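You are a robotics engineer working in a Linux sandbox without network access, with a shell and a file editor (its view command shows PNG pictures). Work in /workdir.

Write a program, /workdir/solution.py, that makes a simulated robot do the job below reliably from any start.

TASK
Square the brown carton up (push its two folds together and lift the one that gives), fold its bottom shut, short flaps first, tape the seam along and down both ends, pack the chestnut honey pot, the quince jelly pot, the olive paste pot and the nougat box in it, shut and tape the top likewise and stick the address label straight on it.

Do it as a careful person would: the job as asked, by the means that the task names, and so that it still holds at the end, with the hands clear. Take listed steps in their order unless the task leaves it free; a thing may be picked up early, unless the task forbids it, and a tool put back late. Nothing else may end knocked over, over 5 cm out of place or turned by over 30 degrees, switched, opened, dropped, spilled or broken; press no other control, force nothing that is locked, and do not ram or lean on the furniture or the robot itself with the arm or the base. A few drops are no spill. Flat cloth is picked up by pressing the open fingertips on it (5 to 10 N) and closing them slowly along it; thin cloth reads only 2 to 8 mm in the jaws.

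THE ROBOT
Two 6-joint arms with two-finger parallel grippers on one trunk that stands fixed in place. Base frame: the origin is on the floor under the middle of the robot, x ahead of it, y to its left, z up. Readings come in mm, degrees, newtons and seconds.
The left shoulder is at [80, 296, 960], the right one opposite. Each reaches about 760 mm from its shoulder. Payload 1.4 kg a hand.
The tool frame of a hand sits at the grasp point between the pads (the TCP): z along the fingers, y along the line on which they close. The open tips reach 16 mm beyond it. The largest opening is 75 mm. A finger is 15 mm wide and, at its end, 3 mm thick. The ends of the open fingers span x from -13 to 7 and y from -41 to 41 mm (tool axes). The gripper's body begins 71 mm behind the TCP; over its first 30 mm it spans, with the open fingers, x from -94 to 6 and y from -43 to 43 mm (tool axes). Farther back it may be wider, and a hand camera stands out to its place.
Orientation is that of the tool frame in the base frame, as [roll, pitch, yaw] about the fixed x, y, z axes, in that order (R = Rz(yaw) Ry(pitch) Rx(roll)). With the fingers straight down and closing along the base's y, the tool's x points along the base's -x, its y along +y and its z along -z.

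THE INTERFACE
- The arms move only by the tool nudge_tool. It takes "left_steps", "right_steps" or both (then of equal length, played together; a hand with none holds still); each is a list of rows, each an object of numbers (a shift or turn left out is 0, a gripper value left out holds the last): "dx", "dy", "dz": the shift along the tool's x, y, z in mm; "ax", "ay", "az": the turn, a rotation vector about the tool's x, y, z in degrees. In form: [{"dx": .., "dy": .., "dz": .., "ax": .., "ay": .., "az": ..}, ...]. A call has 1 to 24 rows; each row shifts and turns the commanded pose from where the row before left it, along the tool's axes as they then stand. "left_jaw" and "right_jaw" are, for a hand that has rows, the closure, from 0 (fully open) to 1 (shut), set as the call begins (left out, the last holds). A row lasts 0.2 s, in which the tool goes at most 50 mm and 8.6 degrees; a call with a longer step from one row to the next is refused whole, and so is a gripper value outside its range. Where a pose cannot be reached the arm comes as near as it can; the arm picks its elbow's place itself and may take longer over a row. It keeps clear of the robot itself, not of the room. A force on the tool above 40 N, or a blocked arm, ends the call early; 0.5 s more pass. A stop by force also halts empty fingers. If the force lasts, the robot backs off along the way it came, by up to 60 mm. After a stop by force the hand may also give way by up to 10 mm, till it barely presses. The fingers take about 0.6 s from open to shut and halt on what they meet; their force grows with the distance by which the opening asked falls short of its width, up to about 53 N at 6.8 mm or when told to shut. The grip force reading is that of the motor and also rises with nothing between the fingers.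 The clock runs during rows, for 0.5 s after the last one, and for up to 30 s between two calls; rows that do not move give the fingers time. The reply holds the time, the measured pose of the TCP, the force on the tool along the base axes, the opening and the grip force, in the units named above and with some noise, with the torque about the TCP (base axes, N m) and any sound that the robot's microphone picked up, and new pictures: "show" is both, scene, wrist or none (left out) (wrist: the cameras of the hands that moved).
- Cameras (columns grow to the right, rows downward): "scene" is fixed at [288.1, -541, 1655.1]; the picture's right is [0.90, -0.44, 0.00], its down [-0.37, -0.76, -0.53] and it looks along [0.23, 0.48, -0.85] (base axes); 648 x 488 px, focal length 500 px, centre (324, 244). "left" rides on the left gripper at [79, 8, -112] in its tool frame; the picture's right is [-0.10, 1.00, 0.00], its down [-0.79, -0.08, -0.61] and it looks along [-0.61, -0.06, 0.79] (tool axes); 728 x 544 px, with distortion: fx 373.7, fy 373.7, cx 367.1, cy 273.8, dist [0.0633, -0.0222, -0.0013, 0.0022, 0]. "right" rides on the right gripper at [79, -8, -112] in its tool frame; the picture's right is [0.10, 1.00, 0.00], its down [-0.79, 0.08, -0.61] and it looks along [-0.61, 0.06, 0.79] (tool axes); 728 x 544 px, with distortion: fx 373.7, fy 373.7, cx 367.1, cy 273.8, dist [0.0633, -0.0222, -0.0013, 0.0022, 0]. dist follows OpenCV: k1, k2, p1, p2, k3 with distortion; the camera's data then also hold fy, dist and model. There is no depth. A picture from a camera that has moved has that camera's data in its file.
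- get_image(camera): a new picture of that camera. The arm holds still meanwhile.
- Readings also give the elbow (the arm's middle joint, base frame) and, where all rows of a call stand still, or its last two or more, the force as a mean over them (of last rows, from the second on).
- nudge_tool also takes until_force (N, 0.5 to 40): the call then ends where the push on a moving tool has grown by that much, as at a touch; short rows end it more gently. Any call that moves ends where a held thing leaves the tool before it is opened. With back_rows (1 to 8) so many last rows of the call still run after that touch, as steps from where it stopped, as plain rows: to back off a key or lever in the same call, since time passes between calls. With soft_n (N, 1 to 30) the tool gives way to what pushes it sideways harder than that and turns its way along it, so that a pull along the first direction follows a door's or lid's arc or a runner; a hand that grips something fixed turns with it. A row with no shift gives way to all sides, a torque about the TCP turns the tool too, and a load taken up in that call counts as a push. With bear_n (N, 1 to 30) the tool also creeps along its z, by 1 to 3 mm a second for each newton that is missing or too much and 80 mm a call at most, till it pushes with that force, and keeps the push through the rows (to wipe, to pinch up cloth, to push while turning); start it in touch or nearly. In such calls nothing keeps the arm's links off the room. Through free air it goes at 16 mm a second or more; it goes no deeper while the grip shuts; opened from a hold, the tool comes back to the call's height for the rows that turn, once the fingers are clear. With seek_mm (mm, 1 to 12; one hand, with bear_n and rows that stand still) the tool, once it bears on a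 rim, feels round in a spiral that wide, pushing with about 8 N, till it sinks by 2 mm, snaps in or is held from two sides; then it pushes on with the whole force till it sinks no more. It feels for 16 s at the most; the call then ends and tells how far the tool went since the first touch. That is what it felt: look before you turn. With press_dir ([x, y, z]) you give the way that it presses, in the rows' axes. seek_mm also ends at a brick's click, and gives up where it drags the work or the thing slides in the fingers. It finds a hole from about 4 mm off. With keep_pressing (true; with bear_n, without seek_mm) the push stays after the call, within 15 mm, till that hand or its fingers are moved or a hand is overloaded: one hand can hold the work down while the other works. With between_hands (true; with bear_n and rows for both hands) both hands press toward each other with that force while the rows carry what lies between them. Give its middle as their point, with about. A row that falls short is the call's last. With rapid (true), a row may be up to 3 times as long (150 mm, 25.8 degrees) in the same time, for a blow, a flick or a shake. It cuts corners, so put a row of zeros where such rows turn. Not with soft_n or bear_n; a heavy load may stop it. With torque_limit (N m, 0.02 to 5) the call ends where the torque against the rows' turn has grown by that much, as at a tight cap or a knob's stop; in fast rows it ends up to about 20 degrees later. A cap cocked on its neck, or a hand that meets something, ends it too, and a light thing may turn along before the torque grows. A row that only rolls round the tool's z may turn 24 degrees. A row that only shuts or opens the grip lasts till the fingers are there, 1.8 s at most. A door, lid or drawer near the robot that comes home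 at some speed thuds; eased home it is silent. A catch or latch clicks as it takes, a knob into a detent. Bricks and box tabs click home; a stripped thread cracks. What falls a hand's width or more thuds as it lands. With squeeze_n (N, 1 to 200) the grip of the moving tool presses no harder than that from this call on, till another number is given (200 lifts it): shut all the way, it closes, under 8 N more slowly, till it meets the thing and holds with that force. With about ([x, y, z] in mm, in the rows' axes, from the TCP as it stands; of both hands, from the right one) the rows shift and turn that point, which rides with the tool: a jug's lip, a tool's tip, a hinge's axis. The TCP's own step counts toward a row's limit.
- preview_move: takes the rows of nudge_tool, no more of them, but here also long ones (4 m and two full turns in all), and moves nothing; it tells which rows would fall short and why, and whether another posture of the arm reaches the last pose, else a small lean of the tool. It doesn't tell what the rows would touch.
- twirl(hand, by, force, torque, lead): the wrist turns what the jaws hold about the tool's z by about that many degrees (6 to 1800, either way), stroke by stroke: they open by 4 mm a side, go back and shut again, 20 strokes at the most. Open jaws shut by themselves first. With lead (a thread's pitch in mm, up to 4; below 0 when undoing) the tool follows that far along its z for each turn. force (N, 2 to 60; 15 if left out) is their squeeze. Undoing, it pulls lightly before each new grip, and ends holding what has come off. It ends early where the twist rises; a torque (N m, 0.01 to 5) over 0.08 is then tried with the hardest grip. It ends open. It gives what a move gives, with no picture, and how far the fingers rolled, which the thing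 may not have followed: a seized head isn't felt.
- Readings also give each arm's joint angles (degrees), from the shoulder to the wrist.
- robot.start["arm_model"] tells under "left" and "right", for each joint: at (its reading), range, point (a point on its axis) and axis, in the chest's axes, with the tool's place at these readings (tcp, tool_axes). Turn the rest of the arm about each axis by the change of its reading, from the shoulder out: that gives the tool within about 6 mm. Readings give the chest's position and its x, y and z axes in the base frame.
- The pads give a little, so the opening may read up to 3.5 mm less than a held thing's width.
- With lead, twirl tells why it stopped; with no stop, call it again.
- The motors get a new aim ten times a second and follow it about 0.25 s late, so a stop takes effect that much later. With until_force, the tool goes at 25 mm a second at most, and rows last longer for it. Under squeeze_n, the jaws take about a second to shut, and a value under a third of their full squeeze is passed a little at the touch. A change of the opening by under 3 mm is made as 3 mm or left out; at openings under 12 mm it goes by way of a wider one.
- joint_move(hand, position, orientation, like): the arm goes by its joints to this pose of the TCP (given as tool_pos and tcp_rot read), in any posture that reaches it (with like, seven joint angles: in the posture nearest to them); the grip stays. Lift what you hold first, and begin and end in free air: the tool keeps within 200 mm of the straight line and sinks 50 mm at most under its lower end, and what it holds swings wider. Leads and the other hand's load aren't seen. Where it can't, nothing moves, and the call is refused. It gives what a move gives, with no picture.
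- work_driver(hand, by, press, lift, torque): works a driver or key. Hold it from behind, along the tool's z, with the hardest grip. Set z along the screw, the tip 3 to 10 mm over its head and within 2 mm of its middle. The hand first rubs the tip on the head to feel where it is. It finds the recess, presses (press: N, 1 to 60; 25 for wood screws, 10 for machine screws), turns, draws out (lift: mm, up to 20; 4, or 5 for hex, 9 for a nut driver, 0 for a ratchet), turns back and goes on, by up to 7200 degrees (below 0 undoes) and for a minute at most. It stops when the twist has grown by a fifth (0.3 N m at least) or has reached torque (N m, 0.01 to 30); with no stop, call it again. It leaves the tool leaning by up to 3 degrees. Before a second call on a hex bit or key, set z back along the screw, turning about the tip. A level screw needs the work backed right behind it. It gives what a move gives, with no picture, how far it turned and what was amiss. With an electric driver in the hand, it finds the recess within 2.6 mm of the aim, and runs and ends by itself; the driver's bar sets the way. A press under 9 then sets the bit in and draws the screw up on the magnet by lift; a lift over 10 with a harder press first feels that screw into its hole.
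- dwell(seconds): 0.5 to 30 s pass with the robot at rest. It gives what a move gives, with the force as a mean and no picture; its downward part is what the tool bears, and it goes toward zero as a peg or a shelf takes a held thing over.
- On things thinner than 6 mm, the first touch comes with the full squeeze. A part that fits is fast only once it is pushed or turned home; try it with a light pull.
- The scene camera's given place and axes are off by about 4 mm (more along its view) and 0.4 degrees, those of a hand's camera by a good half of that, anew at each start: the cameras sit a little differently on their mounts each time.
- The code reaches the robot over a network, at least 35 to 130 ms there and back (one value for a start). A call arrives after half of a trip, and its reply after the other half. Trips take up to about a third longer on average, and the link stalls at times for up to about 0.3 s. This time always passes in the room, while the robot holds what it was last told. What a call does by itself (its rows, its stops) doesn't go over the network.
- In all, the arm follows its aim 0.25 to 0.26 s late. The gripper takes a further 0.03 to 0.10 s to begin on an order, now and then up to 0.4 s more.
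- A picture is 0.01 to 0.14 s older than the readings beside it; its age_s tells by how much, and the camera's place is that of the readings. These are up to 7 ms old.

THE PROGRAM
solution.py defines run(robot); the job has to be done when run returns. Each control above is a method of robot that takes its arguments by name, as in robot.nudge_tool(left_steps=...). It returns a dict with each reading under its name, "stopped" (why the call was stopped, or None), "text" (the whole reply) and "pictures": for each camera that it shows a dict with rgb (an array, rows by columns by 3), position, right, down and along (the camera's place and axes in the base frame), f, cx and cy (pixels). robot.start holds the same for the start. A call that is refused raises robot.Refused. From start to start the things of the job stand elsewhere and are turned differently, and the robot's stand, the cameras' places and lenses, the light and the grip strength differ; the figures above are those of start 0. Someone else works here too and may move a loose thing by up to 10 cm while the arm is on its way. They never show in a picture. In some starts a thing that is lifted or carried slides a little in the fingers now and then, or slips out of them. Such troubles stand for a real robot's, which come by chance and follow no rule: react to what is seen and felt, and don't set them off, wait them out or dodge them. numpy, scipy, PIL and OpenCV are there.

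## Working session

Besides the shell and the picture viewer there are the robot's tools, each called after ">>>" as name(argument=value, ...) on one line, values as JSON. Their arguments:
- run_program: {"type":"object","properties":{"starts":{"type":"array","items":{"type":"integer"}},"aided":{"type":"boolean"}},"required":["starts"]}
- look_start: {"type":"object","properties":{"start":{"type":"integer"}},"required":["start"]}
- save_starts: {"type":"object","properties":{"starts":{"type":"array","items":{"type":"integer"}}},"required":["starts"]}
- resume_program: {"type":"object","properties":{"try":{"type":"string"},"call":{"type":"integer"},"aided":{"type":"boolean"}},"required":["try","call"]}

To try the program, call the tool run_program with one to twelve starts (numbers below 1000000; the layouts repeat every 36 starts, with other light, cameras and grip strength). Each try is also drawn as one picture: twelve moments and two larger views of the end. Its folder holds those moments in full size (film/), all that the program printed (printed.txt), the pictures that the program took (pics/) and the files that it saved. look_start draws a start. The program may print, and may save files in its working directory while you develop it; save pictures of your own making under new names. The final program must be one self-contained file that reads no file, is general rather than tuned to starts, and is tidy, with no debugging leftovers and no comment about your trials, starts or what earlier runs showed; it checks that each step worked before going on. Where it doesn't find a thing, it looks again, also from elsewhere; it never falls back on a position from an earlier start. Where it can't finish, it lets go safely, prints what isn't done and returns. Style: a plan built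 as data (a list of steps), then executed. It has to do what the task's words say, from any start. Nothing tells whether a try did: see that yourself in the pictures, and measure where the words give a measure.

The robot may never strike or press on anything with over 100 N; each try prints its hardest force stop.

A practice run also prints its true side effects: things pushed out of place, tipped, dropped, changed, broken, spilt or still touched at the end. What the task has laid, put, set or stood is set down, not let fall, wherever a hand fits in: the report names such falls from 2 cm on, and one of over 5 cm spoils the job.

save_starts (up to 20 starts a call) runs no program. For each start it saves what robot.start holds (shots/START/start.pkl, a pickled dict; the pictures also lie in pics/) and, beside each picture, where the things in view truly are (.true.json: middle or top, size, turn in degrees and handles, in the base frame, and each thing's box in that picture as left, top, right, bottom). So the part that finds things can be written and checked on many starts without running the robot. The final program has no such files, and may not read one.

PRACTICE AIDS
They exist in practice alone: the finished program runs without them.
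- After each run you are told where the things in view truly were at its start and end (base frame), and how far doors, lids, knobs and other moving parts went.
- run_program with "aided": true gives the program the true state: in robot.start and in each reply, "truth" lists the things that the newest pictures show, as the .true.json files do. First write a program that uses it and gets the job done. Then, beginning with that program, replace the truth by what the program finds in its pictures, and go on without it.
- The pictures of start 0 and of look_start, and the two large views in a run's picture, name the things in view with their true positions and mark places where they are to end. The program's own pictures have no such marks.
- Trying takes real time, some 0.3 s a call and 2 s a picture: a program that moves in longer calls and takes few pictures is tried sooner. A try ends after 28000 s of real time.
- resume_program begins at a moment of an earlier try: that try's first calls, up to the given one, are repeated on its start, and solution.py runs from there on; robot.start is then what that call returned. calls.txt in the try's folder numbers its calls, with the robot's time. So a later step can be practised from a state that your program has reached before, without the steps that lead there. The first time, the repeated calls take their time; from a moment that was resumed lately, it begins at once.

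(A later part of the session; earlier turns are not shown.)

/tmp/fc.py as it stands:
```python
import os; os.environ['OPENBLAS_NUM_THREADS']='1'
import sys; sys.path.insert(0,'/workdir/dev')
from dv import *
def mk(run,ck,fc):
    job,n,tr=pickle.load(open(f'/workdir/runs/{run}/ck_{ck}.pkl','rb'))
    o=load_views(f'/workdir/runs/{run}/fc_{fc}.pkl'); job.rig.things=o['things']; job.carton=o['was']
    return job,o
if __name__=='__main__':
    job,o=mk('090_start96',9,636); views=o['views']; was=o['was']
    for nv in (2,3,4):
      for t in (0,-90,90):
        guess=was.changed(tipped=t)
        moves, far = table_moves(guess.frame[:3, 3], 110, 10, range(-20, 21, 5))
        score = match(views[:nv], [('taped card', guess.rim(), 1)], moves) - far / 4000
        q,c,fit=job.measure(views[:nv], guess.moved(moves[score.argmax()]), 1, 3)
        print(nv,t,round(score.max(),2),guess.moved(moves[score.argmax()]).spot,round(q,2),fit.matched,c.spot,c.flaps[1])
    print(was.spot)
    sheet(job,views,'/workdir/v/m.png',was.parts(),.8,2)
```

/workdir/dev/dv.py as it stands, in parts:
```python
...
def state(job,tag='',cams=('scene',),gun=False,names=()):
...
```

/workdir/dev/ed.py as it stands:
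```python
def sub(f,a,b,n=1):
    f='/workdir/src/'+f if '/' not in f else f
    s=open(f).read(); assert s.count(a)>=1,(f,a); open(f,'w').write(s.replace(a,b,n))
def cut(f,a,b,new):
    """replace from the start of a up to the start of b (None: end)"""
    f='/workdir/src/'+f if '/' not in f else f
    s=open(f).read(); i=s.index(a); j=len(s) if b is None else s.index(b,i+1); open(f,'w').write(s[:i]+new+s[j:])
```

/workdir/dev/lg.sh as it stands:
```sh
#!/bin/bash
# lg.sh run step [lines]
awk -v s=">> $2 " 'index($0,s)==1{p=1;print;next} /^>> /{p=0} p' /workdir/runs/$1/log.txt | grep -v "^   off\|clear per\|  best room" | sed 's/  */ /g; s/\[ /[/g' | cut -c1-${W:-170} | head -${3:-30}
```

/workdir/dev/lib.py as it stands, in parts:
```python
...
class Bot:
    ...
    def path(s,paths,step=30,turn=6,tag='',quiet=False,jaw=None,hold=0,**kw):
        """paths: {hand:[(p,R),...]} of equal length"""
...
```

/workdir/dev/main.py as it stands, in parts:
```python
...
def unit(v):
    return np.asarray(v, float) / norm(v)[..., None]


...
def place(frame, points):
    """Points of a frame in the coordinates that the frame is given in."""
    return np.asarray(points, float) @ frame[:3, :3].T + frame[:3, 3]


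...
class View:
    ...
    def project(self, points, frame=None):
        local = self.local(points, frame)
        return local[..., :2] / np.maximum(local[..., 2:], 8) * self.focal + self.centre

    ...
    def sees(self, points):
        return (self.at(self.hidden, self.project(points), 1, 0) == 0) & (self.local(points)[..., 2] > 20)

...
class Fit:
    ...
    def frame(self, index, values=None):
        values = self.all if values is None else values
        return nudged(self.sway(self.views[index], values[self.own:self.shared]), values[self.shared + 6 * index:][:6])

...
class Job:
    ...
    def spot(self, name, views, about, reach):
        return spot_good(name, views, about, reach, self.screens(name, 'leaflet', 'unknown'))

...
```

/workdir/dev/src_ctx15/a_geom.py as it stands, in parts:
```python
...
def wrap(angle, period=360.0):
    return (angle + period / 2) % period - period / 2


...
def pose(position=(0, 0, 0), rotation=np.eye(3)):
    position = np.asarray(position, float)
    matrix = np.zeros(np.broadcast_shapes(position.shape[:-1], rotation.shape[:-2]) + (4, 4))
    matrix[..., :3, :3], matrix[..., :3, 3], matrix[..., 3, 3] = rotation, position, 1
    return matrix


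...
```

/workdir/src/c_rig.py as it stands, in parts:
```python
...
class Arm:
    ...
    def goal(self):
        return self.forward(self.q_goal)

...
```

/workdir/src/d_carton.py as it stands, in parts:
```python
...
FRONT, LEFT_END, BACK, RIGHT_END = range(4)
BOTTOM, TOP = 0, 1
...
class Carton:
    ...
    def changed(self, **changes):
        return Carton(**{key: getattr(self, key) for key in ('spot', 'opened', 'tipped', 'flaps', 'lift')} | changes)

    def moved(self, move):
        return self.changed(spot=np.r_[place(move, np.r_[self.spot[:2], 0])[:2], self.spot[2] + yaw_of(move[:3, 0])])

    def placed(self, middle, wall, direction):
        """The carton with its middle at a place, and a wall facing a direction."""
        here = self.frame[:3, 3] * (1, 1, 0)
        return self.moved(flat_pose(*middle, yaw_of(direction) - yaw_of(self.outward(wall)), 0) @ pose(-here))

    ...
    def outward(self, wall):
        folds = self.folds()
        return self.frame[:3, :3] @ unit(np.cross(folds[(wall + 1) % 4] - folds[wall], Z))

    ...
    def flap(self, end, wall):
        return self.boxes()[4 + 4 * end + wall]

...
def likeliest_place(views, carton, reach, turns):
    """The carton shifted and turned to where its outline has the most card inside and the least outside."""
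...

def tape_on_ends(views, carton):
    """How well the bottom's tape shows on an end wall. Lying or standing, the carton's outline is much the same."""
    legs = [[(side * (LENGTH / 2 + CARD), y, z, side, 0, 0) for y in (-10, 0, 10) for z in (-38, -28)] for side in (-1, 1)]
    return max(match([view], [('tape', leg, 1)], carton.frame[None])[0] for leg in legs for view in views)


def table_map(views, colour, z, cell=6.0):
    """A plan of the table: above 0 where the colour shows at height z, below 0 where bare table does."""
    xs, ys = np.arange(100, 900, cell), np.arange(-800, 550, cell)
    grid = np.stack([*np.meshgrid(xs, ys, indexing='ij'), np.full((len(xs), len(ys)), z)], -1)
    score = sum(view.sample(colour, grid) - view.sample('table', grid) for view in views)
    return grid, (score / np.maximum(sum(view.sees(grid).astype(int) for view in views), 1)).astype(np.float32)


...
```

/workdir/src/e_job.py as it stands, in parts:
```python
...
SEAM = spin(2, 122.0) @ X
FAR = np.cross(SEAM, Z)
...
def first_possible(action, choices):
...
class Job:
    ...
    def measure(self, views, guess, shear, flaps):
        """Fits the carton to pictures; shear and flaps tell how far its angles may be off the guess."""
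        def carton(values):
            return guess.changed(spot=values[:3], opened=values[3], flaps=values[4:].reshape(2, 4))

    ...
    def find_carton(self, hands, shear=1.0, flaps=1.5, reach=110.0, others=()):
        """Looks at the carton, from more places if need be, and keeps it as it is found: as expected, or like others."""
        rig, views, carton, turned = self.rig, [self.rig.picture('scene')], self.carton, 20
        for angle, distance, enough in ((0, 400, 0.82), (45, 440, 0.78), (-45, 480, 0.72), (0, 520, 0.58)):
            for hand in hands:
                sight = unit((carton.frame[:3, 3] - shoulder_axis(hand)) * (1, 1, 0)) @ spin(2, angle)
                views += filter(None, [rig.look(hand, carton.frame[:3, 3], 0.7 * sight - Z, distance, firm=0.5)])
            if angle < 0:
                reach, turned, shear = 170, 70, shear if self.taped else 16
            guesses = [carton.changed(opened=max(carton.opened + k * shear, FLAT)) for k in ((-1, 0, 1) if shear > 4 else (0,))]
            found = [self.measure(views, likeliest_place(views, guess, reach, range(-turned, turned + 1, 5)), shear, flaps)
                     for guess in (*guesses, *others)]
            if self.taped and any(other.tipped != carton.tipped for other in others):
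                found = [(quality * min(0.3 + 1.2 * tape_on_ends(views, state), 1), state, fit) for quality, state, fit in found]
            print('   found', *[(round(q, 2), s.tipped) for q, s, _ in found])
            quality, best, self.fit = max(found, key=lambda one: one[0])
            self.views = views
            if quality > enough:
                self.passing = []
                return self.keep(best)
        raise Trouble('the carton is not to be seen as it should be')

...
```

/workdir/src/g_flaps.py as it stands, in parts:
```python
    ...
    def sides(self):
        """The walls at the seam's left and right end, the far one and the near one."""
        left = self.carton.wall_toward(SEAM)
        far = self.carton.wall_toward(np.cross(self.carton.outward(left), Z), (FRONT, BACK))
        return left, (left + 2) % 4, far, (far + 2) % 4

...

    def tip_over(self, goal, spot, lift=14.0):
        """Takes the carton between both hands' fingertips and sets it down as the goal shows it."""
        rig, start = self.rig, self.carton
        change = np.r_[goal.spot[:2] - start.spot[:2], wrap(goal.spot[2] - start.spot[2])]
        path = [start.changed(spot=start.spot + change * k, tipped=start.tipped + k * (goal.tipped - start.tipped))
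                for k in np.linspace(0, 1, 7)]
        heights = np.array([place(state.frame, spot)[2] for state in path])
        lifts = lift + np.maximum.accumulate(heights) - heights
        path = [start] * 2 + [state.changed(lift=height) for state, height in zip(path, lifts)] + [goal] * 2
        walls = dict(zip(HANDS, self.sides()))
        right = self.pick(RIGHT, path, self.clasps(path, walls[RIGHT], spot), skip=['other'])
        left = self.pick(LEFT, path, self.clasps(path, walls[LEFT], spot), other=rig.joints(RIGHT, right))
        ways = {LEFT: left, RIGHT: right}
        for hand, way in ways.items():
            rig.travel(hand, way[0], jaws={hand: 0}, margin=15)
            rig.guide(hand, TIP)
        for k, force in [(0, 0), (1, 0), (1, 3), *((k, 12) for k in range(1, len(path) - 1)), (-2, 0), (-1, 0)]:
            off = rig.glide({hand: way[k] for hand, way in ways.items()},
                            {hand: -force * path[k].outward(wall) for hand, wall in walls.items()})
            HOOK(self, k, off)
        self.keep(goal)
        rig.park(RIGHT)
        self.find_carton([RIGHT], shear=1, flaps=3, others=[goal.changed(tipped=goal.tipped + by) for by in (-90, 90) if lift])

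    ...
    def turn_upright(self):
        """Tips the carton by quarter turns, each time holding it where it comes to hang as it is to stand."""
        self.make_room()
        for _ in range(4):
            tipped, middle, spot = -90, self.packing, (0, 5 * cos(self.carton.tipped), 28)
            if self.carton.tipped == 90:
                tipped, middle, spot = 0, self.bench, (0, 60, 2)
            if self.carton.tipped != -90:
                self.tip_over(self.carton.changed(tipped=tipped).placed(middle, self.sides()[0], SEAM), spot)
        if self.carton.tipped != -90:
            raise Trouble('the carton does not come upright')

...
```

```bash
cd /workdir; cat dev/dv.py | head -90; for r in 095_start154 095_start114 095_start127; do echo $r; W=170 dev/lg.sh $r 10 60 | grep -v '^ *-\?[0-9]* {' | head -24; done
```

```text
"""development harness: checkpoints, logging"""
import sys, pickle, os, time, traceback, gzip
sys.path.insert(0,'/workdir/dev')
from main import *
import main
np.set_printoptions(precision=1,suppress=True,linewidth=220)
class Proxy:
    def __init__(s,r,n=0): s._r=r; s.n=n; s.start=r.start; s.Refused=r.Refused; s.truth={}; s.t=0; s.fresh={}
    def __getattr__(s,k):
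        f=getattr(s._r,k)
        def g(**kw):
            r=f(**kw); s.n+=1; s.t=r.get('t',s.t)
            if r.get('truth'): s.fresh={t['name']:t for t in r['truth']}; s.truth.update(s.fresh)
            if r.get('stopped'): print(f'  STOP#{s.n}',r['stopped'][:110])
            for l in r.get('text','').split('\n'):
                if not l.startswith(('heard: rip','left_','right_','t:','chest','left joints','right joints','stopped','taken','force stops','stops so')) and l.strip() and 'stops so far' not in l: print(f'  #{s.n}',l[:150])
            return r
        return g
def state(job,tag='',cams=('scene',),gun=False,names=()):
    rb=job.rig.robot; T={}; vs=[]
    for c in cams: vs.append(job.rig.picture(c)); T.update(rb.fresh)
    o=f'{tag} #{rb.n} |'
    for n,t in sorted(T.items(),key=lambda k:(k[0].split()[-2:],k[0])):
        if n=='brown carton': o+=f" C{[int(v) for v in t['centre']]} y{t['yaw']:.0f} t{t['tilt']}"
        elif 'flap' in n or 'wall' in n:
            if n.endswith(('right wall','back wall')) and 'brown carton left wall' in T: continue
            o+=' '+''.join(w[0] for w in n.split()[2:]).replace('bf','B').replace('tf','T')+f"{t['now']:.0f}"
        elif ('gun' in n and gun) or ('tape' in n and 'gun' not in n) or any(k in n for k in names): o+=f" {n[:10]}{t.get('centre')} y{t.get('yaw')} t{t.get('tilt')}"
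    print(o); return vs
def rep(job,h,tag=''):
    a=job.rig[h]; e=change_between(a.tool,a.goal)
    print(f'{tag} {h[0]} p{a.tool[:3,3]} lag{e[:3]} {e[3:]} F{a.force} w{a.width} q{a.q.round().astype(int)}')
def save(job,name):
    rb=job.rig.robot; job.rig.robot=None; keep={k:job.__dict__.pop(k) for k in ('views','fit') if k in job.__dict__}
    pickle.dump((job,rb.n,rb.truth),open(f'ck_{name}.pkl','wb')); job.rig.robot=rb; job.__dict__.update(keep); print(f'== {name} call {rb.n} t{rb.t}')
def restore(robot,run,name):
    job,n,truth=pickle.load(open(f'/workdir/runs/{run}/ck_{name}.pkl','rb')); job.rig.robot=Proxy(robot,n); job.rig.robot.truth=truth
    for a in job.rig.arms.values(): a.__dict__.setdefault('aim_known',True)
    job.__dict__.setdefault('gun',None); job.rig.__dict__.setdefault('heard',[]); c=job.carton
    if c is not None and 'tipped' not in c.__dict__: job.keep(Carton(np.r_[place(c.frame,c.folds()[:2].mean(0))[:2],yaw_of(c.frame[:3,2])],c.opened))
    return job
def begin(robot):
    rb=Proxy(robot); rb.truth={t['name']:t for t in robot.start.get('truth',[])}; return Job(rb)
def dump(obj,name):
    for v in obj.get('views',[]): v.likeness={}; v.colours=v.colours.astype(np.float16)
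    pickle.dump(obj,open(name,'wb'))
    for v in obj.get('views',[]): v.colours=v.colours.astype(np.float32)
def undump(name):
    obj=pickle.load(open(name,'rb'))
    for v in obj.get('views',[]): v.colours=v.colours.astype(np.float32)
    return obj
def draw(view,parts=(),frame=None,col=(255,0,255),im=None,wire=False):
    if im is None:
        im=view.rgb[:,:,::-1].copy(); cv2.drawContours(im,cv2.findContours(view.hidden,1,1)[0],-1,(255,255,0),1)
    if wire:
        for p in parts: cv2.polylines(im,[cv2.convexHull(np.clip(view.project(p,frame)*8,-2e5,2e5).astype(np.int32))],True,col,1,shift=3)
    elif len(parts): cv2.drawContours(im,cv2.findContours(view.outline(parts,frame),1,1)[0],-1,col,1)
    return im
def truth_things(job):
    T=job.rig.robot.truth; job.rig.things.pop('unknown',None)
    for n,t in T.items():
        if 'centre' in t and 'size' in t and 'carton' not in n and 'label' not in n.replace('label feeder','') and 'gun' not in n:
            job.rig.things[n]=[Box(flat_pose(*t['centre'][:2],t['yaw'],t['centre'][2]),t['size'])]
    print(list(job.rig.things))
def tip_pose(point,rotation): return pose(point-rotation@TIP,rotation)
def pad_pose(point,rotation,width,side): return pose(point-rotation@vec(-1,side*width/2,15),rotation)
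def check(job,h,T,skip=('table','carton','other'),w=None):
    q,room=job.rig[h].reach(T); c=job.rig.clearance(h,q,skip=skip,width=w); print(h,q.round(),round(float(room)),round(float(c))); return room>0 and c>-3
def tilts(rig,n,z,spread,x=None):
    zz=unit(unit(z)+rig.random.normal(0,1,(n,3))*rig.random.uniform(0,spread,(n,1)))
    R=axes(zz,rig.random.normal(0,1,(n,3)) if x is None else np.broadcast_to(x,(n,3))+rig.random.normal(0,spread,(n,3)))
    return R,np.degrees(np.arccos(np.clip(zz@unit(z),-1,1)))
def spot_of(job):
    x,y,yaw=job.carton.spot; F=flat_pose(x,y,yaw,0)
    return (lambda s,u,z: place(F,[u,110-s,z])),F[:3,0],F[:3,1]
def now(job,*names):
    T=job.rig.robot.truth; return [T.get('brown carton '+n,{}).get('now') for n in names]
def cs(job,tag=''):
    c=job.carton; print(f'{tag} fit {c.spot} o{c.opened:.0f} B{c.flaps[0].round().astype(int)} T{c.flaps[1].round().astype(int)} q{job.fit.quality:.2f}/{job.fit.matched}')
def sheet(job,views,name,parts=None,scale=.6,cols=3):
    ims=[cv2.resize(draw(v,job.carton.parts() if parts is None else parts,wire=True),(int(728*scale),int(544*scale)),interpolation=cv2.INTER_AREA) for v in views]
    ims+=[ims[0]*0]*(-len(ims)%min(cols,len(ims))); cv2.imwrite(name,np.vstack([np.hstack(ims[i:i+cols]) for i in range(0,len(ims),cols)]))
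def why(rig,hand,ways,cost=0,skip=(),width=None,work=None,margin=0,need=0,other=None,apart=0):
    q,room=rig[hand].reach(ways); ok=np.where(room.min(1)>3)[0]; print(' WHY',hand,'reach',len(ok),'of',len(q),'per pt',(room>3).sum(0))
    if not len(ok): k=room.min(1).argmax(); print('  best room',room[k],q[k,room[k].argmin()]); return
    ok=ok[:1200]; g=np.concatenate([rig.clearance(hand,q[p],skip,width,work,other) for p in np.array_split(ok,len(ok)//40+1)]); print('  clear per pt',(g>0).sum(0))
    k=ok[g.min(1).argmax()]; m,r=rig[hand].balls(q[k],width); out=[]
    for n,bs in [('trunk',TRUNK),*rig.things.items(),('work',work or [])]:
        if n in skip: continue
        for i,b in enumerate(bs):
095_start154
>> 10 turn it upright 1075s
right [21. 21.7 47.7] [407. -288.5 854.9] [44.5 80.8 -38.7] [8. 58. -81.1]
left [15.3 14.6 16.5] [279. -69.7 860.1] [55. -35.4 -75.6] [-32. -89.8 -30.2]
 #512 v2 fit [355.1 -145.1 -149.1] o91 B[90 90 90 90] T[-1 -2 3 6] q0.92/88
 [end] #513 bB90 fB90 lB90 rB90 C[404,-122,722] y121 t0 lw90 bT0 fT1 lT0 rT0
== 10 call 513 t921.8
095_start114
>> 10 turn it upright 960s
right [13.3 12.8 47.3] [416.1 -266. 854.7] [52.7 76.5 -36.9] [-2.6 41.9 -90.8]
left [25.1 13.4 10.9] [287.5 -44.7 855.3] [72.8 -54.6 -41.4] [11.2 -93.1 -34.7]
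 #442 v2 fit [402.4 -118.6 -148.5] o88 B[90 90 90 90] T[-1 1 -1 1] q0.96/86
right [23.1 20.5 39.7] [434.7 -245.7 814.6] [41.7 80.9 -41.4] [-6.8 52.9 -84.6]
left [19.6 13.5 26.8] [306.9 -20.6 816.3] [55.1 -59.7 -58.3] [-4. -94.3 -33. ]
 #461 v2 fit [371.9 -63. -150.3] o88 B[90 90 90 90] T[-1 0 -1 1] q0.98/84
right [19.7 20.4 26.5] [397.9 -190.1 813.2] [61.2 72.8 -30.9] [-10.5 33.4 -93.7]
left [15.6 18.1 35.4] [284.2 36.4 818.3] [27.1 -64.1 -71.8] [-17.5 -89.5 -41. ]
 #480 v2 fit [378.7 -59.4 -151.6] o88 B[90 90 90 90] T[-1 1 0 1] q0.94/82
 [end] #481 bB90 fB90 lB90 rB90 C[311,-98,772] y118 t90 bT-0 fT1 lT1 rT1
== 10 call 481 t849.4
095_start127
>> 10 turn it upright 937s
right [13.4 17.4 43.7] [419.1 -316.5 853. ] [51.9 81.7 -25.2] [5.3 45.6 -88.9]
left [26.2 17.2 18.5] [280. -103.4 857.6] [52.1 -63. -57.6] [-1.7 -97.6 -21.9]
 #444 v2 fit [398.5 -158.8 -149.5] o89 B[90 90 90 90] T[0 -1 0 1] q0.96/79
right [16.1 17.9 27.7] [427.4 -287.1 812.6] [55.1 78.8 -27.5] [-23.2 33.2 -91.4]
left [26.5 12.6 38.6] [306.6 -59. 816.7] [44.4 -66.4 -60.2] [2.6 -90.9 -41.7]
 #463 v2 fit [361.2 -88.3 -150.6] o88 B[90 90 90 90] T[0 -1 -1 2] q0.97/70
right [17.9 20.6 25.9] [387.7 -216.9 812.2] [52.4 81.5 -24.9] [-23.8 39.3 -88.8]
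left [16.2 9.7 51.1] [270.8 7.9 819.5] [49. -34.3 -80.2] [-4.3 -63.8 -76.9]
 #483 v2 fit [360.7 -90.9 -149.1] o88 B[90 90 90 90] T[0 -1 0 1] q0.99/83
 [end] #484 bB90 fB90 rB90 C[294,-136,772] y121 t90 bT0 fT1 lT-1 rT1
== 10 call 484 t848.6
```

```bash
cd /workdir; cat dev/runner.py; cat dev/stub.sh dev/auto.sh dev/build.py
```

```text
from dv import *
import contextlib
def brief(job,tag,cams=('scene',)):
    rb=job.rig.robot; T={} if cams else dict(rb.fresh)
    for c in cams: job.rig.picture(c); T.update(rb.fresh)
    o=f'   [{tag}] #{rb.n}'
    for n,t in sorted(T.items(),key=lambda k:(k[0].split()[-2:],k[0])):
        c=[int(v) for v in t.get('centre',[])]
        if n=='brown carton': o+=f" C{c} y{t['yaw']:.0f} t{t['tilt']}"
        elif 'flap' in n or n.endswith('left wall'): o+=' '+''.join(w[0] for w in n.split()[2:]).replace('bf','B').replace('tf','T')+f"{t['now']:.0f}"
        elif c and 'carton' not in n:
            key=(c,round(t.get('yaw',0)),t.get('tilt',0)); was=SEEN.get(n); SEEN[n]=key
            if was is not None and (norm(np.subtract(c,was[0]))>3 or abs(key[2]-was[2])>3): o+=f" !{n[:12]}{c} y{key[1]} t{key[2]}"
    print(o.replace(', ',','))
SEEN={}; WATCH=[False]
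def hook(job,tag,*a):
    if tag=='finger':
        h=a[0]; arm=job.rig[h]; F=flat_pose(*job.carton.spot); print('   ',h[0],'tip',place(inverse(F)@arm.tool,arm.point),'miss',a[1]@F[:3,:3],'F',arm.force@F[:3,:3])
        if WATCH[0] and h==RIGHT:
            brief(job,'w',('scene',RIGHT)); WATCH[0]+=1
            if WATCH[0]>8: raise SystemError
    elif tag=='taped': pack_views(job,a[0],f'taped_{job.rig.robot.n}.pkl',frame=a[1])
    elif tag=='inhand':
        v=job.rig.picture(RIGHT); job.rig.picture('scene'); pack_views(job,[v],f'inhand_{job.rig.robot.n}.pkl',tool=job.rig[RIGHT].tool,G=job.gun_in_hand); brief(job,tag,())
    elif isinstance(tag,tuple):
        S=seam_of(job.carton); r=job.rig[RIGHT]; l=job.rig[LEFT]; I=lambda v:' '.join(str(int(round(x))) for x in v)
        print('  row',I(tag[:3]),'|',I(place(inverse(S)@r.tool,r.point)),'| F',I(r.force@S[:3,:3]),'| L',I(l.force@S[:3,:3]),f"| {job.rig.heard.count('rip')}{'s'*job.rig.heard.count('snap')}")
        if WATCH[0] and tag[0]<0:
            job.rig.picture(RIGHT); job.rig.picture('scene')
            if tag[1]>0: raise SystemError
    elif isinstance(tag,int):
        if WATCH[0]: brief(job,f'{tag} '+' '.join(str(o[:3].round()) for o in a[0].values()))
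    elif isinstance(tag,str):
        if job.rig.robot.truth: brief(job,tag)
        if tag in('pinned','raised','held'):
            for h in HANDS: rep(job,h,'      ')
_fc=Job.find_carton
def fc(job,*a,**k):
    was,things=job.carton,dict(job.rig.things)
    try: return _fc(job,*a,**k)
    except Trouble: sheet(job,job.views,'lost.png'); raise
    finally: cs(job,f'   #{job.rig.robot.n} v{len(job.views)}'); pack_views(job,job.views,f'fc_{job.rig.robot.n}.pkl',was=was,things=things,a=a,k={x:y for x,y in k.items() if x!='others'},got=job.carton)
Job.find_carton=fc
def go(robot,resume=None,until=None,plan=None):
    main.HOOK=hook; t=time.time(); plan=plan or PLAN; msg='done'
    with open('log.txt','w',buffering=1) as f, contextlib.redirect_stdout(f):
        if resume: job=restore(robot,resume[0],str(resume[1])); first=resume[1]+1; job.views=[]
        else: job=begin(robot); first=0
        for n,tr in job.rig.robot.truth.items():
            if 'centre' in tr: SEEN[n]=([int(v) for v in tr['centre']],round(tr.get('yaw',0)),tr.get('tilt',0))
        for k,(name,step,*a) in list(enumerate(plan))[first:until]:
            print(f'>> {k} {name} {time.time()-t:.0f}s')
            try: job.attempt(step,*a) if hasattr(job,'attempt') else step(job,*a)
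            except Exception as e:
                msg=f'{k} {name}: {e!r} @'+'/'.join(f'{x.name}' for x in traceback.extract_tb(e.__traceback__)[1:]); print(msg)
                if not isinstance(e,Trouble): traceback.print_exc(file=f)
                brief(job,'fail',('scene',LEFT,RIGHT)); break
            if k and job.rig.robot.truth: brief(job,'end')
            save(job,str(k))
    print(msg,f'{time.time()-t:.0f}s cpu{time.process_time():.0f}')
    return job
def auto(robot,*cands):
    import re
    def when(c): return float(re.search(rf'== {c[1]} call \d+ t([\d.]+)',open(f'/workdir/runs/{c[0]}/log.txt').read())[1])
    c=min(cands,key=lambda c:abs(when(c)-robot.start['t'])); print(c,when(c),robot.start['t'])
    return go(robot,resume=c[:2],until=c[2])
#!/bin/bash
cat > /workdir/solution.py <<F
import os; os.environ['OPENBLAS_NUM_THREADS']='1'
import sys; sys.path.insert(0,'/workdir/dev')
from runner import *
def run(robot): go(robot$1)
F
#!/bin/bash
cat > /workdir/solution.py <<F
import os; os.environ['OPENBLAS_NUM_THREADS']='1'
import sys; sys.path.insert(0,'/workdir/dev')
from runner import *
def run(robot): auto(robot,$1)
F
import glob
def build(out='/workdir/dev/main.py'):
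    open(out,'w').write(''.join(open(f).read() for f in sorted(glob.glob('/workdir/src/[a-z]_*.py'))))
if __name__=='__main__': build()
```

```bash
cd /workdir; cat > /tmp/t10.py <<'E'
exec(open('/tmp/fc.py').read().split("if __name__")[0])
ims=[]
for run,n in [('095_start114',442),('095_start114',461),('095_start114',480),('095_start154',512)]:
    job,o=mk(run,9,n); print(run,n,o['was'].tipped,o['got'].tipped)
    row=[]
    for v in o['views'][:2]:
        im=v.rgb[:,:,::-1].copy()
        c=v.project(o['got'].frame[:3,3]); r=150 if v.camera=='scene' else 230
        im=cv2.copyMakeBorder(im,300,300,300,300,0)
        x,y=(c+300).astype(int); row.append(cv2.resize(im[y-r:y+r,x-r:x+r],(400,400)))
    ims.append(np.vstack(row))
cv2.imwrite('/workdir/v/m.png',np.hstack(ims))
E
python /tmp/t10.py
```

```text
095_start114 442 0 0
095_start114 461 -90 0
095_start114 480 -90 -90
095_start154 512 0 -90
```

View /workdir/v/m.png

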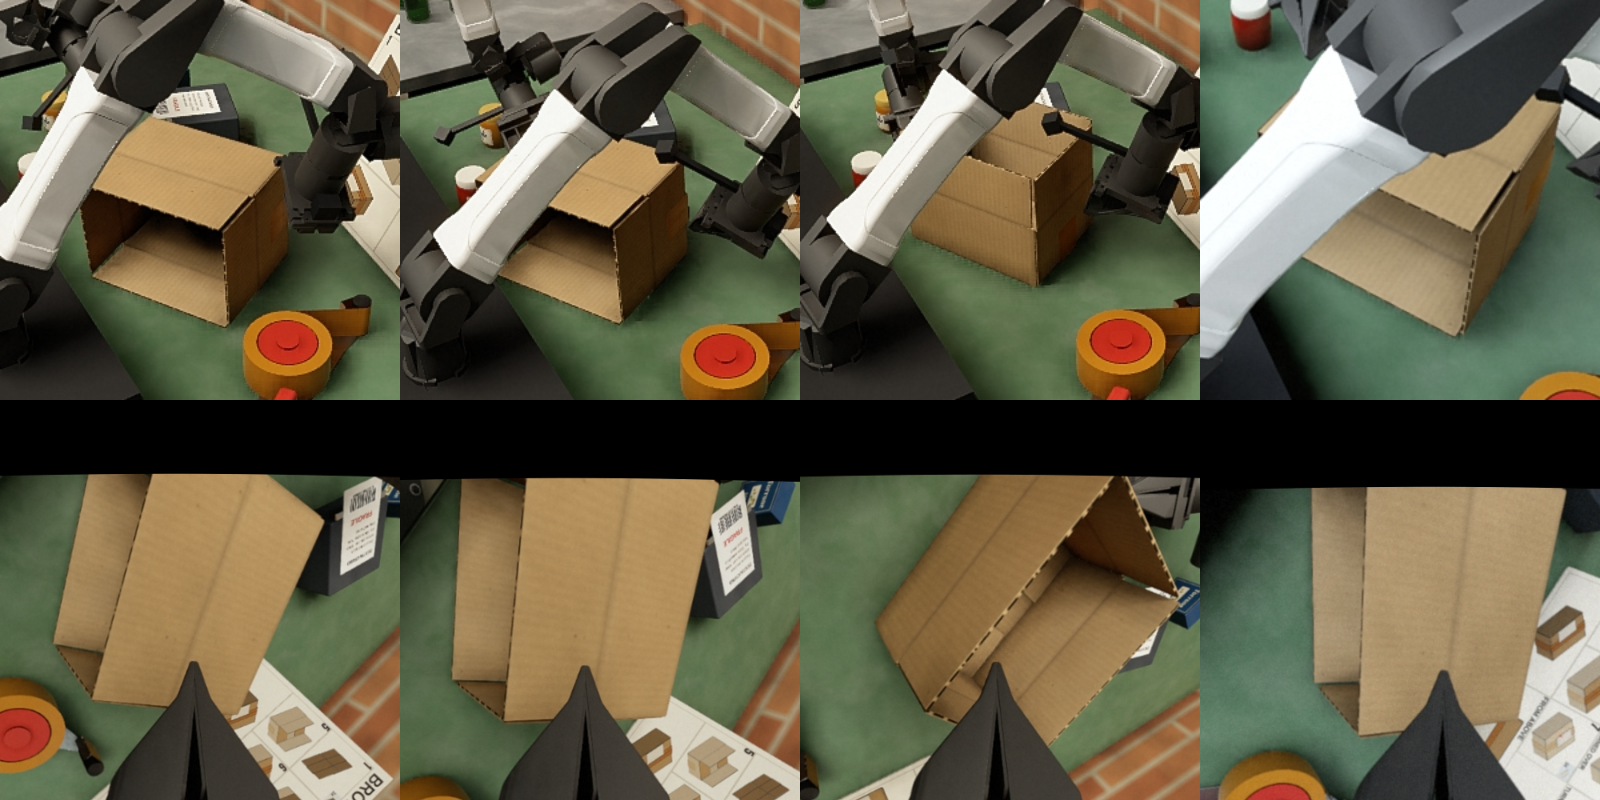

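```bash
cd /workdir; cat > /tmp/t9.py <<'E'
exec(open('/tmp/fc.py').read().split("if __name__")[0])
import glob,re
def uneven(views,carton):
    misses=[[0.0]]
    for view in views:
        for wall in (FRONT,BACK):
            boxes=carton.boxes()[wall],carton.flap(TOP,wall)
            points=np.vstack([place(box.frame,[(x,0,z) for x in range(-90,91,12) for z in range(-24,25,12)]) for box in boxes])
            points=points[view.sees(points)&(unit(view.frame[:3,3]-points)@carton.outward(wall)>0.25)]
            if len(points)>10:
                level=view.at(view.colours[...,1]+view.colours[...,2],view.project(points))
                misses.append(np.minimum(np.abs(level-np.median(level)),0.5))
    m=np.concatenate(misses); return m.mean(),len(m)
for run in sorted(glob.glob('/workdir/runs/09[0-5]*')):
    L=open(run+'/log.txt').read()
    if '>> 10' not in L: continue
    for n in re.findall(r'#(\d+) v\d',L.split('>> 10')[1].split('>> 11')[0]):
        if not os.path.exists(run+'/ck_9.pkl'): continue
        job,o=mk(run.split('/')[-1],9,n); views=o['views'][:2]; was=o['was']; out=[]
        for t in (90,0,-90,-180):
            g=was.changed(tipped=t); q,c,fit=job.measure(views,likeliest_place(views,g,110,range(-20,21,5)),1,3); u,m=uneven(views,c); out.append(f'{t}: {q:.2f} u{100*u:.0f}/{m}')
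        print(run[-12:].replace('start',''),n,was.tipped,*out,sep=' | ')
E
timeout 570 python /tmp/t9.py
```

```text
090_102 | 443 | 0 | 90: 0.84 u13/114 | 0: 0.92 u6/133 | -90: 0.88 u15/121 | -180: 0.91 u6/133
090_102 | 462 | -90 | 90: 0.89 u5/192 | 0: 0.87 u27/235 | -90: 1.00 u5/192 | -180: 0.85 u23/236
090_107 | 453 | 0 | 90: 0.91 u31/235 | 0: 0.96 u4/257 | -90: 0.94 u28/260 | -180: 0.94 u3/246
090_107 | 472 | -90 | 90: 0.71 u5/274 | 0: 0.71 u29/158 | -90: 0.96 u5/266 | -180: 0.75 u28/148
/090_73 | 473 | 0 | 90: 0.69 u9/110 | 0: 0.96 u7/210 | -90: 0.72 u12/100 | -180: 0.69 u6/217
/090_73 | 492 | -90 | 90: 0.75 u5/146 | 0: 0.71 u29/216 | -90: 0.95 u5/146 | -180: 0.71 u25/226
/090_75 | 419 | 0 | 90: 0.79 u21/313 | 0: 0.91 u5/235 | -90: 0.88 u21/307 | -180: 0.90 u4/226
/090_75 | 438 | -90 | 90: 0.88 u5/238 | 0: 0.75 u23/126 | -90: 0.95 u3/226 | -180: 0.85 u22/118
/090_78 | 546 | 0 | 90: 0.91 u20/229 | 0: 0.93 u4/197 | -90: 0.91 u18/226 | -180: 0.92 u4/191
/090_78 | 565 | -90 | 90: 0.86 u5/191 | 0: 0.79 u18/128 | -90: 0.86 u4/192 | -180: 0.86 u19/126
/090_78 | 584 | -90 | 90: 0.90 u4/153 | 0: 0.72 u19/133 | -90: 0.97 u3/149 | -180: 0.85 u19/139
/090_85 | 484 | 0 | 90: 0.69 u27/268 | 0: 0.93 u4/232 | -90: 0.85 u31/258 | -180: 0.88 u4/220
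/090_85 | 503 | -90 | 90: 0.80 u7/267 | 0: 0.81 u20/190 | -90: 0.92 u7/257 | -180: 0.87 u20/180
/090_85 | 524 | -90 | 90: 0.88 u8/184 | 0: 0.77 u15/136 | -90: 0.97 u7/174 | -180: 0.86 u17/139
/090_85 | 543 | -90 | 90: 0.92 u8/206 | 0: 0.83 u16/164 | -90: 0.95 u7/193 | -180: 0.90 u15/172
/090_96 | 636 | 0 | 90: 0.78 u25/234 | 0: 0.99 u3/227 | -90: 0.86 u24/229 | -180: 0.96 u3/226
092_107 | 468 | 90 | 90: 0.91 u5/148 | 0: 0.53 u13/293 | -90: 0.89 u5/146 | -180: 0.74 u13/288
092_107 | 489 | 0 | 90: 0.73 u27/285 | 0: 0.97 u4/262 | -90: 0.91 u29/283 | -180: 0.94 u4/254
092_107 | 509 | -90 | 90: 0.85 u10/270 | 0: 0.84 u24/143 | -90: 0.95 u9/260 | -180: 0.82 u24/136
092_138 | 444 | 0 | 90: 0.83 u17/148 | 0: 0.97 u3/229 | -90: 0.88 u18/150 | -180: 0.96 u3/239
092_138 | 463 | -90 | 90: 0.90 u5/199 | 0: 0.68 u31/230 | -90: 0.95 u5/203 | -180: 0.75 u25/232
/092_78 | 485 | 0 | 90: 0.64 u18/184 | 0: 0.87 u5/216 | -90: 0.82 u17/166 | -180: 0.87 u4/211
/092_78 | 504 | -90 | 90: 0.81 u16/143 | 0: 0.93 u4/131 | -90: 0.82 u16/143 | -180: 0.93 u3/133
/092_78 | 523 | -90 | 90: 0.83 u22/175 | 0: 0.91 u2/209 | -90: 0.85 u23/172 | -180: 0.93 u2/220
/092_78 | 543 | -90 | 90: 0.92 u5/168 | 0: 0.81 u23/169 | -90: 0.96 u3/164 | -180: 0.84 u21/183
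/092_96 | 458 | 0 | 90: 0.84 u25/253 | 0: 0.97 u3/248 | -90: 0.89 u24/259 | -180: 0.96 u3/243
/092_96 | 480 | -90 | 90: 0.58 u6/320 | 0: 0.57 u30/138 | -90: 0.55 u4/306 | -180: 0.77 u28/126
095_112 | 474 | 0 | 90: 0.68 u17/146 | 0: 0.96 u3/159 | -90: 0.94 u17/142 | -180: 0.89 u3/149
095_112 | 493 | -90 | 90: 0.81 u19/187 | 0: 0.88 u3/224 | -90: 0.83 u23/191 | -180: 0.94 u4/223
095_112 | 513 | -90 | 90: 0.89 u29/210 | 0: 0.96 u2/222 | -90: 0.85 u32/210 | -180: 0.97 u2/228
095_112 | 532 | -90 | 90: 0.81 u5/218 | 0: 0.76 u29/212 | -90: 1.00 u5/220 | -180: 0.73 u30/201
095_114 | 442 | 0 | 90: 0.79 u30/298 | 0: 0.96 u3/292 | -90: 0.88 u30/296 | -180: 0.91 u3/294
095_114 | 461 | -90 | 90: 0.81 u26/228 | 0: 0.95 u3/198 | -90: 0.80 u22/234 | -180: 0.90 u2/192
095_114 | 480 | -90 | 90: 0.89 u8/276 | 0: 0.79 u18/179 | -90: 0.94 u7/282 | -180: 0.79 u18/168
095_127 | 444 | 0 | 90: 0.79 u31/221 | 0: 0.96 u4/261 | -90: 0.90 u29/262 | -180: 0.90 u4/259
095_127 | 463 | -90 | 90: 0.59 u20/212 | 0: 0.97 u4/190 | -90: 0.79 u20/199 | -180: 0.91 u4/188
095_127 | 483 | -90 | 90: 0.91 u5/268 | 0: 0.71 u19/177 | -90: 0.99 u4/265 | -180: 0.86 u19/165
095_132 | 508 | 0 | 90: 0.92 u15/181 | 0: 0.96 u4/153 | -90: 0.88 u14/191 | -180: 0.94 u4/151
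095_132 | 527 | -90 | 90: 0.74 u18/213 | 0: 0.95 u4/152 | -90: 0.79 u19/203 | -180: 0.93 u4/148
095_132 | 552 | -90 | 90: 0.00 u11/186 | 0: 0.00 u29/157 | -90: 0.51 u7/199 | -180: 0.49 u28/181
095_132 | 560 | -90 | 90: 0.77 u0/1 | 0: 0.62 u35/142 | -90: 0.96 u0/1 | -180: 0.77 u26/149
095_154 | 512 | 0 | 90: 0.87 u18/154 | 0: 0.90 u4/147 | -90: 0.92 u16/146 | -180: 0.93 u4/136
```

```bash
cd /workdir; cp -r src dev/src_ctx16; cat > /tmp/e1.py <<'E'
import sys; sys.path.insert(0,'/workdir/dev')
from ed import *
cut('d_carton.py','def tape_on_ends','def table_map','''def unevenness(views, carton):
    """How unevenly its long walls are lit. Lying or standing, its outline is much the same, but an open end is no wall."""
    misses, grid = [[0.1] * 10], [(x, 0, z) for x in range(-90, 91, 12) for z in range(-24, 25, 12)]
    for view, wall in product(views, (FRONT, BACK)):
        points = np.vstack([place(box.frame, grid) for box in (carton.boxes()[wall], carton.flap(TOP, wall))])
        points = points[view.sees(points) & (unit(view.frame[:3, 3] - points) @ carton.outward(wall) > 0.25)]
        if len(points) > 10:
            level = view.at(view.colours[..., 1:].sum(-1), view.project(points))
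            misses.append(np.minimum(np.abs(level - np.median(level)), 0.5))
    return np.concatenate(misses).mean()


''')
sub('e_job.py','''                found = [(quality * min(0.3 + 1.2 * tape_on_ends(views, state), 1), state, fit) for quality, state, fit in found]
''','''                uneven = np.array([unevenness(views, state) for _, state, _ in found])
                found = [(quality - 2 * more, state, fit) for (quality, state, fit), more in zip(found, uneven - uneven.min())]
''')
sub('g_flaps.py','others=[goal.changed(tipped=goal.tipped + by) for by in (-90, 90) if lift])','others=[goal.changed(tipped=start.tipped)] * bool(lift))')
sub('g_flaps.py','''    def tip_over(self, goal, spot, lift=14.0):
        """Takes the carton between both hands' fingertips and sets it down as the goal shows it."""
        rig, start = self.rig, self.carton
        change = np.r_[goal.spot[:2] - start.spot[:2], wrap(goal.spot[2] - start.spot[2])]
''','''    def tip_over(self, goal, spot, lift=14.0, run_in=0.0):
        """Takes the carton between both hands' fingertips and sets it down as the goal shows it.

        It may run in low over the table at the end: if it hangs askew, its edge then drags and rights it.
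        """
        rig, start = self.rig, self.carton
        short = goal.moved(pose(-run_in * FAR))
        change = np.r_[short.spot[:2] - start.spot[:2], wrap(goal.spot[2] - start.spot[2])]
''')
sub('g_flaps.py','''        path = [start] * 2 + [state.changed(lift=height) for state, height in zip(path, lifts)] + [goal] * 2
''','''        low = [short.changed(lift=29), goal.changed(lift=25)] * bool(run_in)
        path = [start] * 2 + [state.changed(lift=height) for state, height in zip(path, lifts)] + low + [goal] * 2
''')
cut('g_flaps.py','''        for _ in range(4):
            tipped, middle''','''        if self.carton.tipped != -90:
            raise''','''        for _ in range(4):
            if self.carton.tipped == 90:
                self.tip_over(self.carton.changed(tipped=0).placed(self.bench, self.sides()[0], SEAM), (0, 60, 2))
            elif self.carton.tipped == 0:
                upright = self.carton.changed(tipped=-90).placed(self.packing, self.sides()[0], SEAM)
                first_possible(lambda run_in: self.tip_over(upright, (0, 5, 30), 10, run_in), (50, 25, 0))
''')
E
cat dev/ed.py; head -20 src/a_geom.py; python /tmp/e1.py; grep -n "def chosen\|def choose" -A48 src/c_rig.py | head -80; grep -h "== 9 call" runs/095_start{112,114,132,154}/log.txt
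```

```text
def sub(f,a,b,n=1):
    f='/workdir/src/'+f if '/' not in f else f
    s=open(f).read(); assert s.count(a)>=1,(f,a); open(f,'w').write(s.replace(a,b,n))
def cut(f,a,b,new):
    """replace from the start of a up to the start of b (None: end)"""
    f='/workdir/src/'+f if '/' not in f else f
    s=open(f).read(); i=s.index(a); j=len(s) if b is None else s.index(b,i+1); open(f,'w').write(s[:i]+new+s[j:])
"""Square up, shut, tape, pack and label a carton with two arms. Lengths in mm, angles in degrees."""
import re
from contextlib import contextmanager, suppress

import cv2
import numpy as np
from scipy.ndimage import map_coordinates
from scipy.optimize import least_squares
from scipy.spatial.transform import Rotation

LEFT, RIGHT = 'left', 'right'
HANDS = (LEFT, RIGHT)
SIDE = {LEFT: -1.0, RIGHT: 1.0}
X, Y, Z = np.eye(3)
DOWN = np.diag([-1.0, 1.0, -1.0])
TABLE = 720.0


class Trouble(Exception):
    """A step could not be done."""
166:    def choose(self, hand, ways, cost, skip=(), width=None, work=None, margin=15.0, need=4.0, **others):
167-        """Of many ways (n, k, 4, 4) to do a thing, the cheapest that the hand can follow in the clear: its index."""
168-        q, room = self[hand].reach(ways)
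169-        room = room.min(1)
170-        cost = cost + 3 * np.maximum(14 - room, 0) + 0.5 * np.maximum(np.abs(q[..., 4] - 90).max(1) - 50, 0)
171-        jumps = (np.abs(np.diff(q, axis=1)).max(-1) > 100) & (norm(np.diff(ways[..., :3, 3], axis=1)) < 80)
172-        order = np.argsort(cost)
173-        order = order[((room > 5) & ~jumps.any(1))[order]][:1500]
174-        best, least = None, np.inf
175-        for part in np.array_split(order, len(order) // 30 + 1):
176-            if not len(part) or cost[part[0]] > least:
177-                break
178-            gap = self.clearance(hand, q[part], skip, width, work, **others).min(1)
179-            total = np.where(gap < need - self.leeway, np.inf, cost[part] + 3 * np.maximum(margin - gap, 0))
180-            if total.min() < least:
181-                best, least = part[total.argmin()], total.min()
182-                self.chosen = vec(room[best], gap[total.argmin()], least)
183-        if best is None:
184-            raise NoRoom(f'the {hand} hand has no room at {ways[0, 0, :3, 3].round()}')
185-        return best
186-
187-    def joint_line(self, hand, a, b, step, twist):
188-        """Joint angles along the line from a (left out) to b, so close that each is one row's way."""
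189-        frames = forward(hand, np.linspace(a, b, 9))
190-        shift = norm(np.diff(frames[:, :3, 3], axis=0)).max()
191-        angle = norm(turn_of(np.swapaxes(frames[:-1, :3, :3], 1, 2) @ frames[1:, :3, :3])).max()
192-        return np.linspace(a, b, max(1, int(np.ceil(8 * max(shift / step, angle / twist)))) + 1)[1:]
193-
194-    def route(self, hand, goal, margin=22.0, skip=(), tries=250):
195-        """Joint angles of waypoints on a clear way to the goal; None if no way is found."""
196-        arm = self[hand]
197-        ends = np.array([arm.q_goal, goal])
198-        tight = np.minimum(self.clearance(hand, ends, skip) - 2, margin)
199-
200-        def clear(a, b):
201-            line = self.joint_line(hand, a, b, 15, 5)
202-            away = np.abs(line[:, None] - ends).max(-1)
203-            need = np.minimum(margin, (tight + np.maximum(away - 2, 0) * 0.8).min(-1))
204-            return (self.clearance(hand, line, skip) >= need).all()
205-
206-        def shortcut(points):
207-            kept = [0]
208-            while kept[-1] < len(points) - 1:
209-                kept.append(next(k for k in range(len(points) - 1, kept[-1], -1)
210-                                 if k == kept[-1] + 1 or clear(points[kept[-1]], points[k])))
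211-            return [points[k] for k in kept[1:]]
212-        if clear(*ends):
213-            return [goal]
214-        trees = [[[end]] for end in ends]
== 9 call 455 t826.5
== 9 call 423 t748.9
== 9 call 489 t865.9
== 9 call 493 t889.0
```

```bash
cd /workdir; python - <<'E'
import sys; sys.path.insert(0,'/workdir/dev')
from ed import *
sub('g_flaps.py','goal.moved(pose(-run_in * FAR))','goal.moved(pose(run_in * goal.ahead))')
sub('a_geom.py','from contextlib import contextmanager, suppress\n','from contextlib import contextmanager, suppress\nfrom itertools import product\n')
E
python dev/build.py; dev/auto.sh "('095_start112',9,11),('095_start114',9,11),('095_start132',9,11),('095_start154',9,11)"; echo "WATCH[0]=1" >> solution.py; cat dev/sim.py | head -120
```

```text
"""whole plan on an ideal robot with known layouts: planning failures"""
import sys,io,contextlib,multiprocessing as mp
from dv import *
import dv
WORLDS=pickle.load(open('/workdir/dev/worlds.pkl','rb'))
class Blank:
    pass
class Fake:
    Refused=KeyError
    def __init__(s,start): s.start=start; s.n=0; s.rows=0; s.pics=0
    def reply(s):
        r={'stopped':None,'text':'heard: rip'*(s.job.rig[RIGHT].carried=='gun'),'t':0}; s.n+=1
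        for h in HANDS:
            r[h+'_tool_pos']=s.T[h][:3,3].tolist(); r[h+'_tcp_rot']=Rotation.from_matrix(s.T[h][:3,:3]).as_euler('xyz',degrees=True).tolist(); r[h+'_width']=s.w[h]; r[h+'_wrist_force']=[0,0,0]; r[h+'_gripper_force']=0
        return r
    def nudge_tool(s,**k):
        s.rows+=max(len(k.get(h+'_steps',[])) for h in HANDS)
        for h in HANDS:
            for r in k.get(h+'_steps',[]):
                d=vec(r['dx'],r['dy'],r['dz']); a=vec(r['ax'],r['ay'],r['az']); assert norm(d)<=50 and norm(a)<=8.6,r
                s.T[h]=s.T[h]@pose(d,turn(a))
            if h+'_jaw' in k:
                s.w[h]=75*(1-k[h+'_jaw'])
                if k[h+'_jaw']==1 and 'squeeze_n' in k:
                    p=s.job.rig[h].goal[:3,3][None]; d={n:min(b.distance(p)[0] for b in bs) for n,bs in s.job.rig.things.items() if bs}; n=min(d,key=d.get)
                    s.w[h]=0.2 if d[n]>8 else {'gun':21.8,'carton':2.9,NOUGAT:38.7,HONEY:51,OLIVE:51,QUINCE:51}.get(n,.2)
        return s.reply()
    def dwell(s,**k): return s.reply()
    joint_move=dwell
class F2:
    def __init__(s,shape,guess,*a,**k): s.values=np.array(guess,float); s.quality=1; s.matched=100; s.doubt=s.values*0; s.values[:3]+=RNG[0].normal(0,(7,7,2.5) if len(guess)==12 else (3,3,.7) if len(guess)==3 else 0)*NOISE
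NOISE=float(os.environ.get('NOISE',1)); RNG=[None]
def patch(fake):
    dv.Fit=main.Fit=F2; main.GIVE*=0; main.STICK*=0
    main.Rig.feel=lambda *a:7.0; main.swing_flaps=lambda c,*a:c; main.likeliest_place=lambda v,c,*a:c
    main.match=lambda views,marks,frames:np.ones(len(frames))
    def pic(s,c): fake.pics+=1; return Blank()
    main.Rig.picture=pic
    main.spot_gun=lambda *a:fake.job.gun if fake.job.gun is not None else fake.world['gun']
    main.spot_label=lambda *a:fake.world['label']; main.spot_leaflet=lambda *a:fake.world['leaflet']
    main.spot_good=lambda n,*a:fake.job.rig.things[n][0] if n in fake.job.rig.things else good_at(n,*fake.world['goods'][n])
    main.HOOK=lambda *a:None
    main.spot_flat_carton=lambda v:fake.job.carton.spot
    main.table_edge=lambda v,o,*a:-fake.world['front'] if o[0] else fake.world['side']
    if os.path.exists('/workdir/dev/simx.py'): exec(open('/workdir/dev/simx.py').read(),dict(globals(),fake=fake))
def make(s):
    RNG[0]=np.random.default_rng(s)
    fake=Fake(pickle.load(open(f'/workdir/shots/{s%36}/start.pkl','rb'))); fake.world=WORLDS[s%36]; patch(fake); job=fake.job=Job(fake); rig=job.rig; rig.random=np.random.default_rng(s)
    fake.T={h:rig[h].aim for h in HANDS}; fake.w={h:75 for h in HANDS}
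    rig.things['unknown']=[block((170,1000),(-800,600),(TABLE,TABLE+85)),block((640,1000),(-600,200),(TABLE,1050))]
    for h in HANDS: rig[h].calibrate(rig.random.normal(0,1,17)*ARM_SPREAD*.7); rig.park(h)
    job.keep(Carton(fake.world['spot'])); job.views=[Blank()]; return job
def one(s,plan=None,verbose=False):
    out=io.StringIO(); t=time.time(); msg='ok'
    with contextlib.redirect_stdout(sys.stdout if verbose else out):
        job=make(s); marks=[]
        for name,f,*a in (plan or PLAN[1:int(os.environ.get("UNTIL",99))]):
            print('>>',name,job.rig.robot.n,round(time.time()-t,1))
            try: job.attempt(f,*a)
            except Trouble as e:
                msg=f'{name}: {e} @'+'/'.join(x.name for x in traceback.extract_tb(e.__traceback__)[1:-1]); break
    open(f'/tmp/sim_{s}.txt','w').write(out.getvalue()); rb=job.rig.robot; st=''
    for l in out.getvalue().split('\n'):
        if l.startswith('>>'): st=[k for k,p in enumerate(PLAN) if p[0] in l][0]
        if l.startswith('RETRY'): msg+=f' |{st}:'+l[6:].replace('the ','').replace(' hand has no room at','').replace('  ',' ')
    return f"{s} {msg} [{rb.n}c {rb.rows}r {rb.pics}p {time.time()-t:.0f}s aside{out.getvalue().count('aside')} b{job.bench.astype(int)} p{job.packing.astype(int)}]"
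if __name__=='__main__':
    S=[int(a) for a in sys.argv[1:]] or range(36)
    if len(S)==1: print(one(S[0],verbose=True))
    else:
        with mp.Pool(2) as p:
            for r in p.imap(one,S): print(r,flush=True)
```

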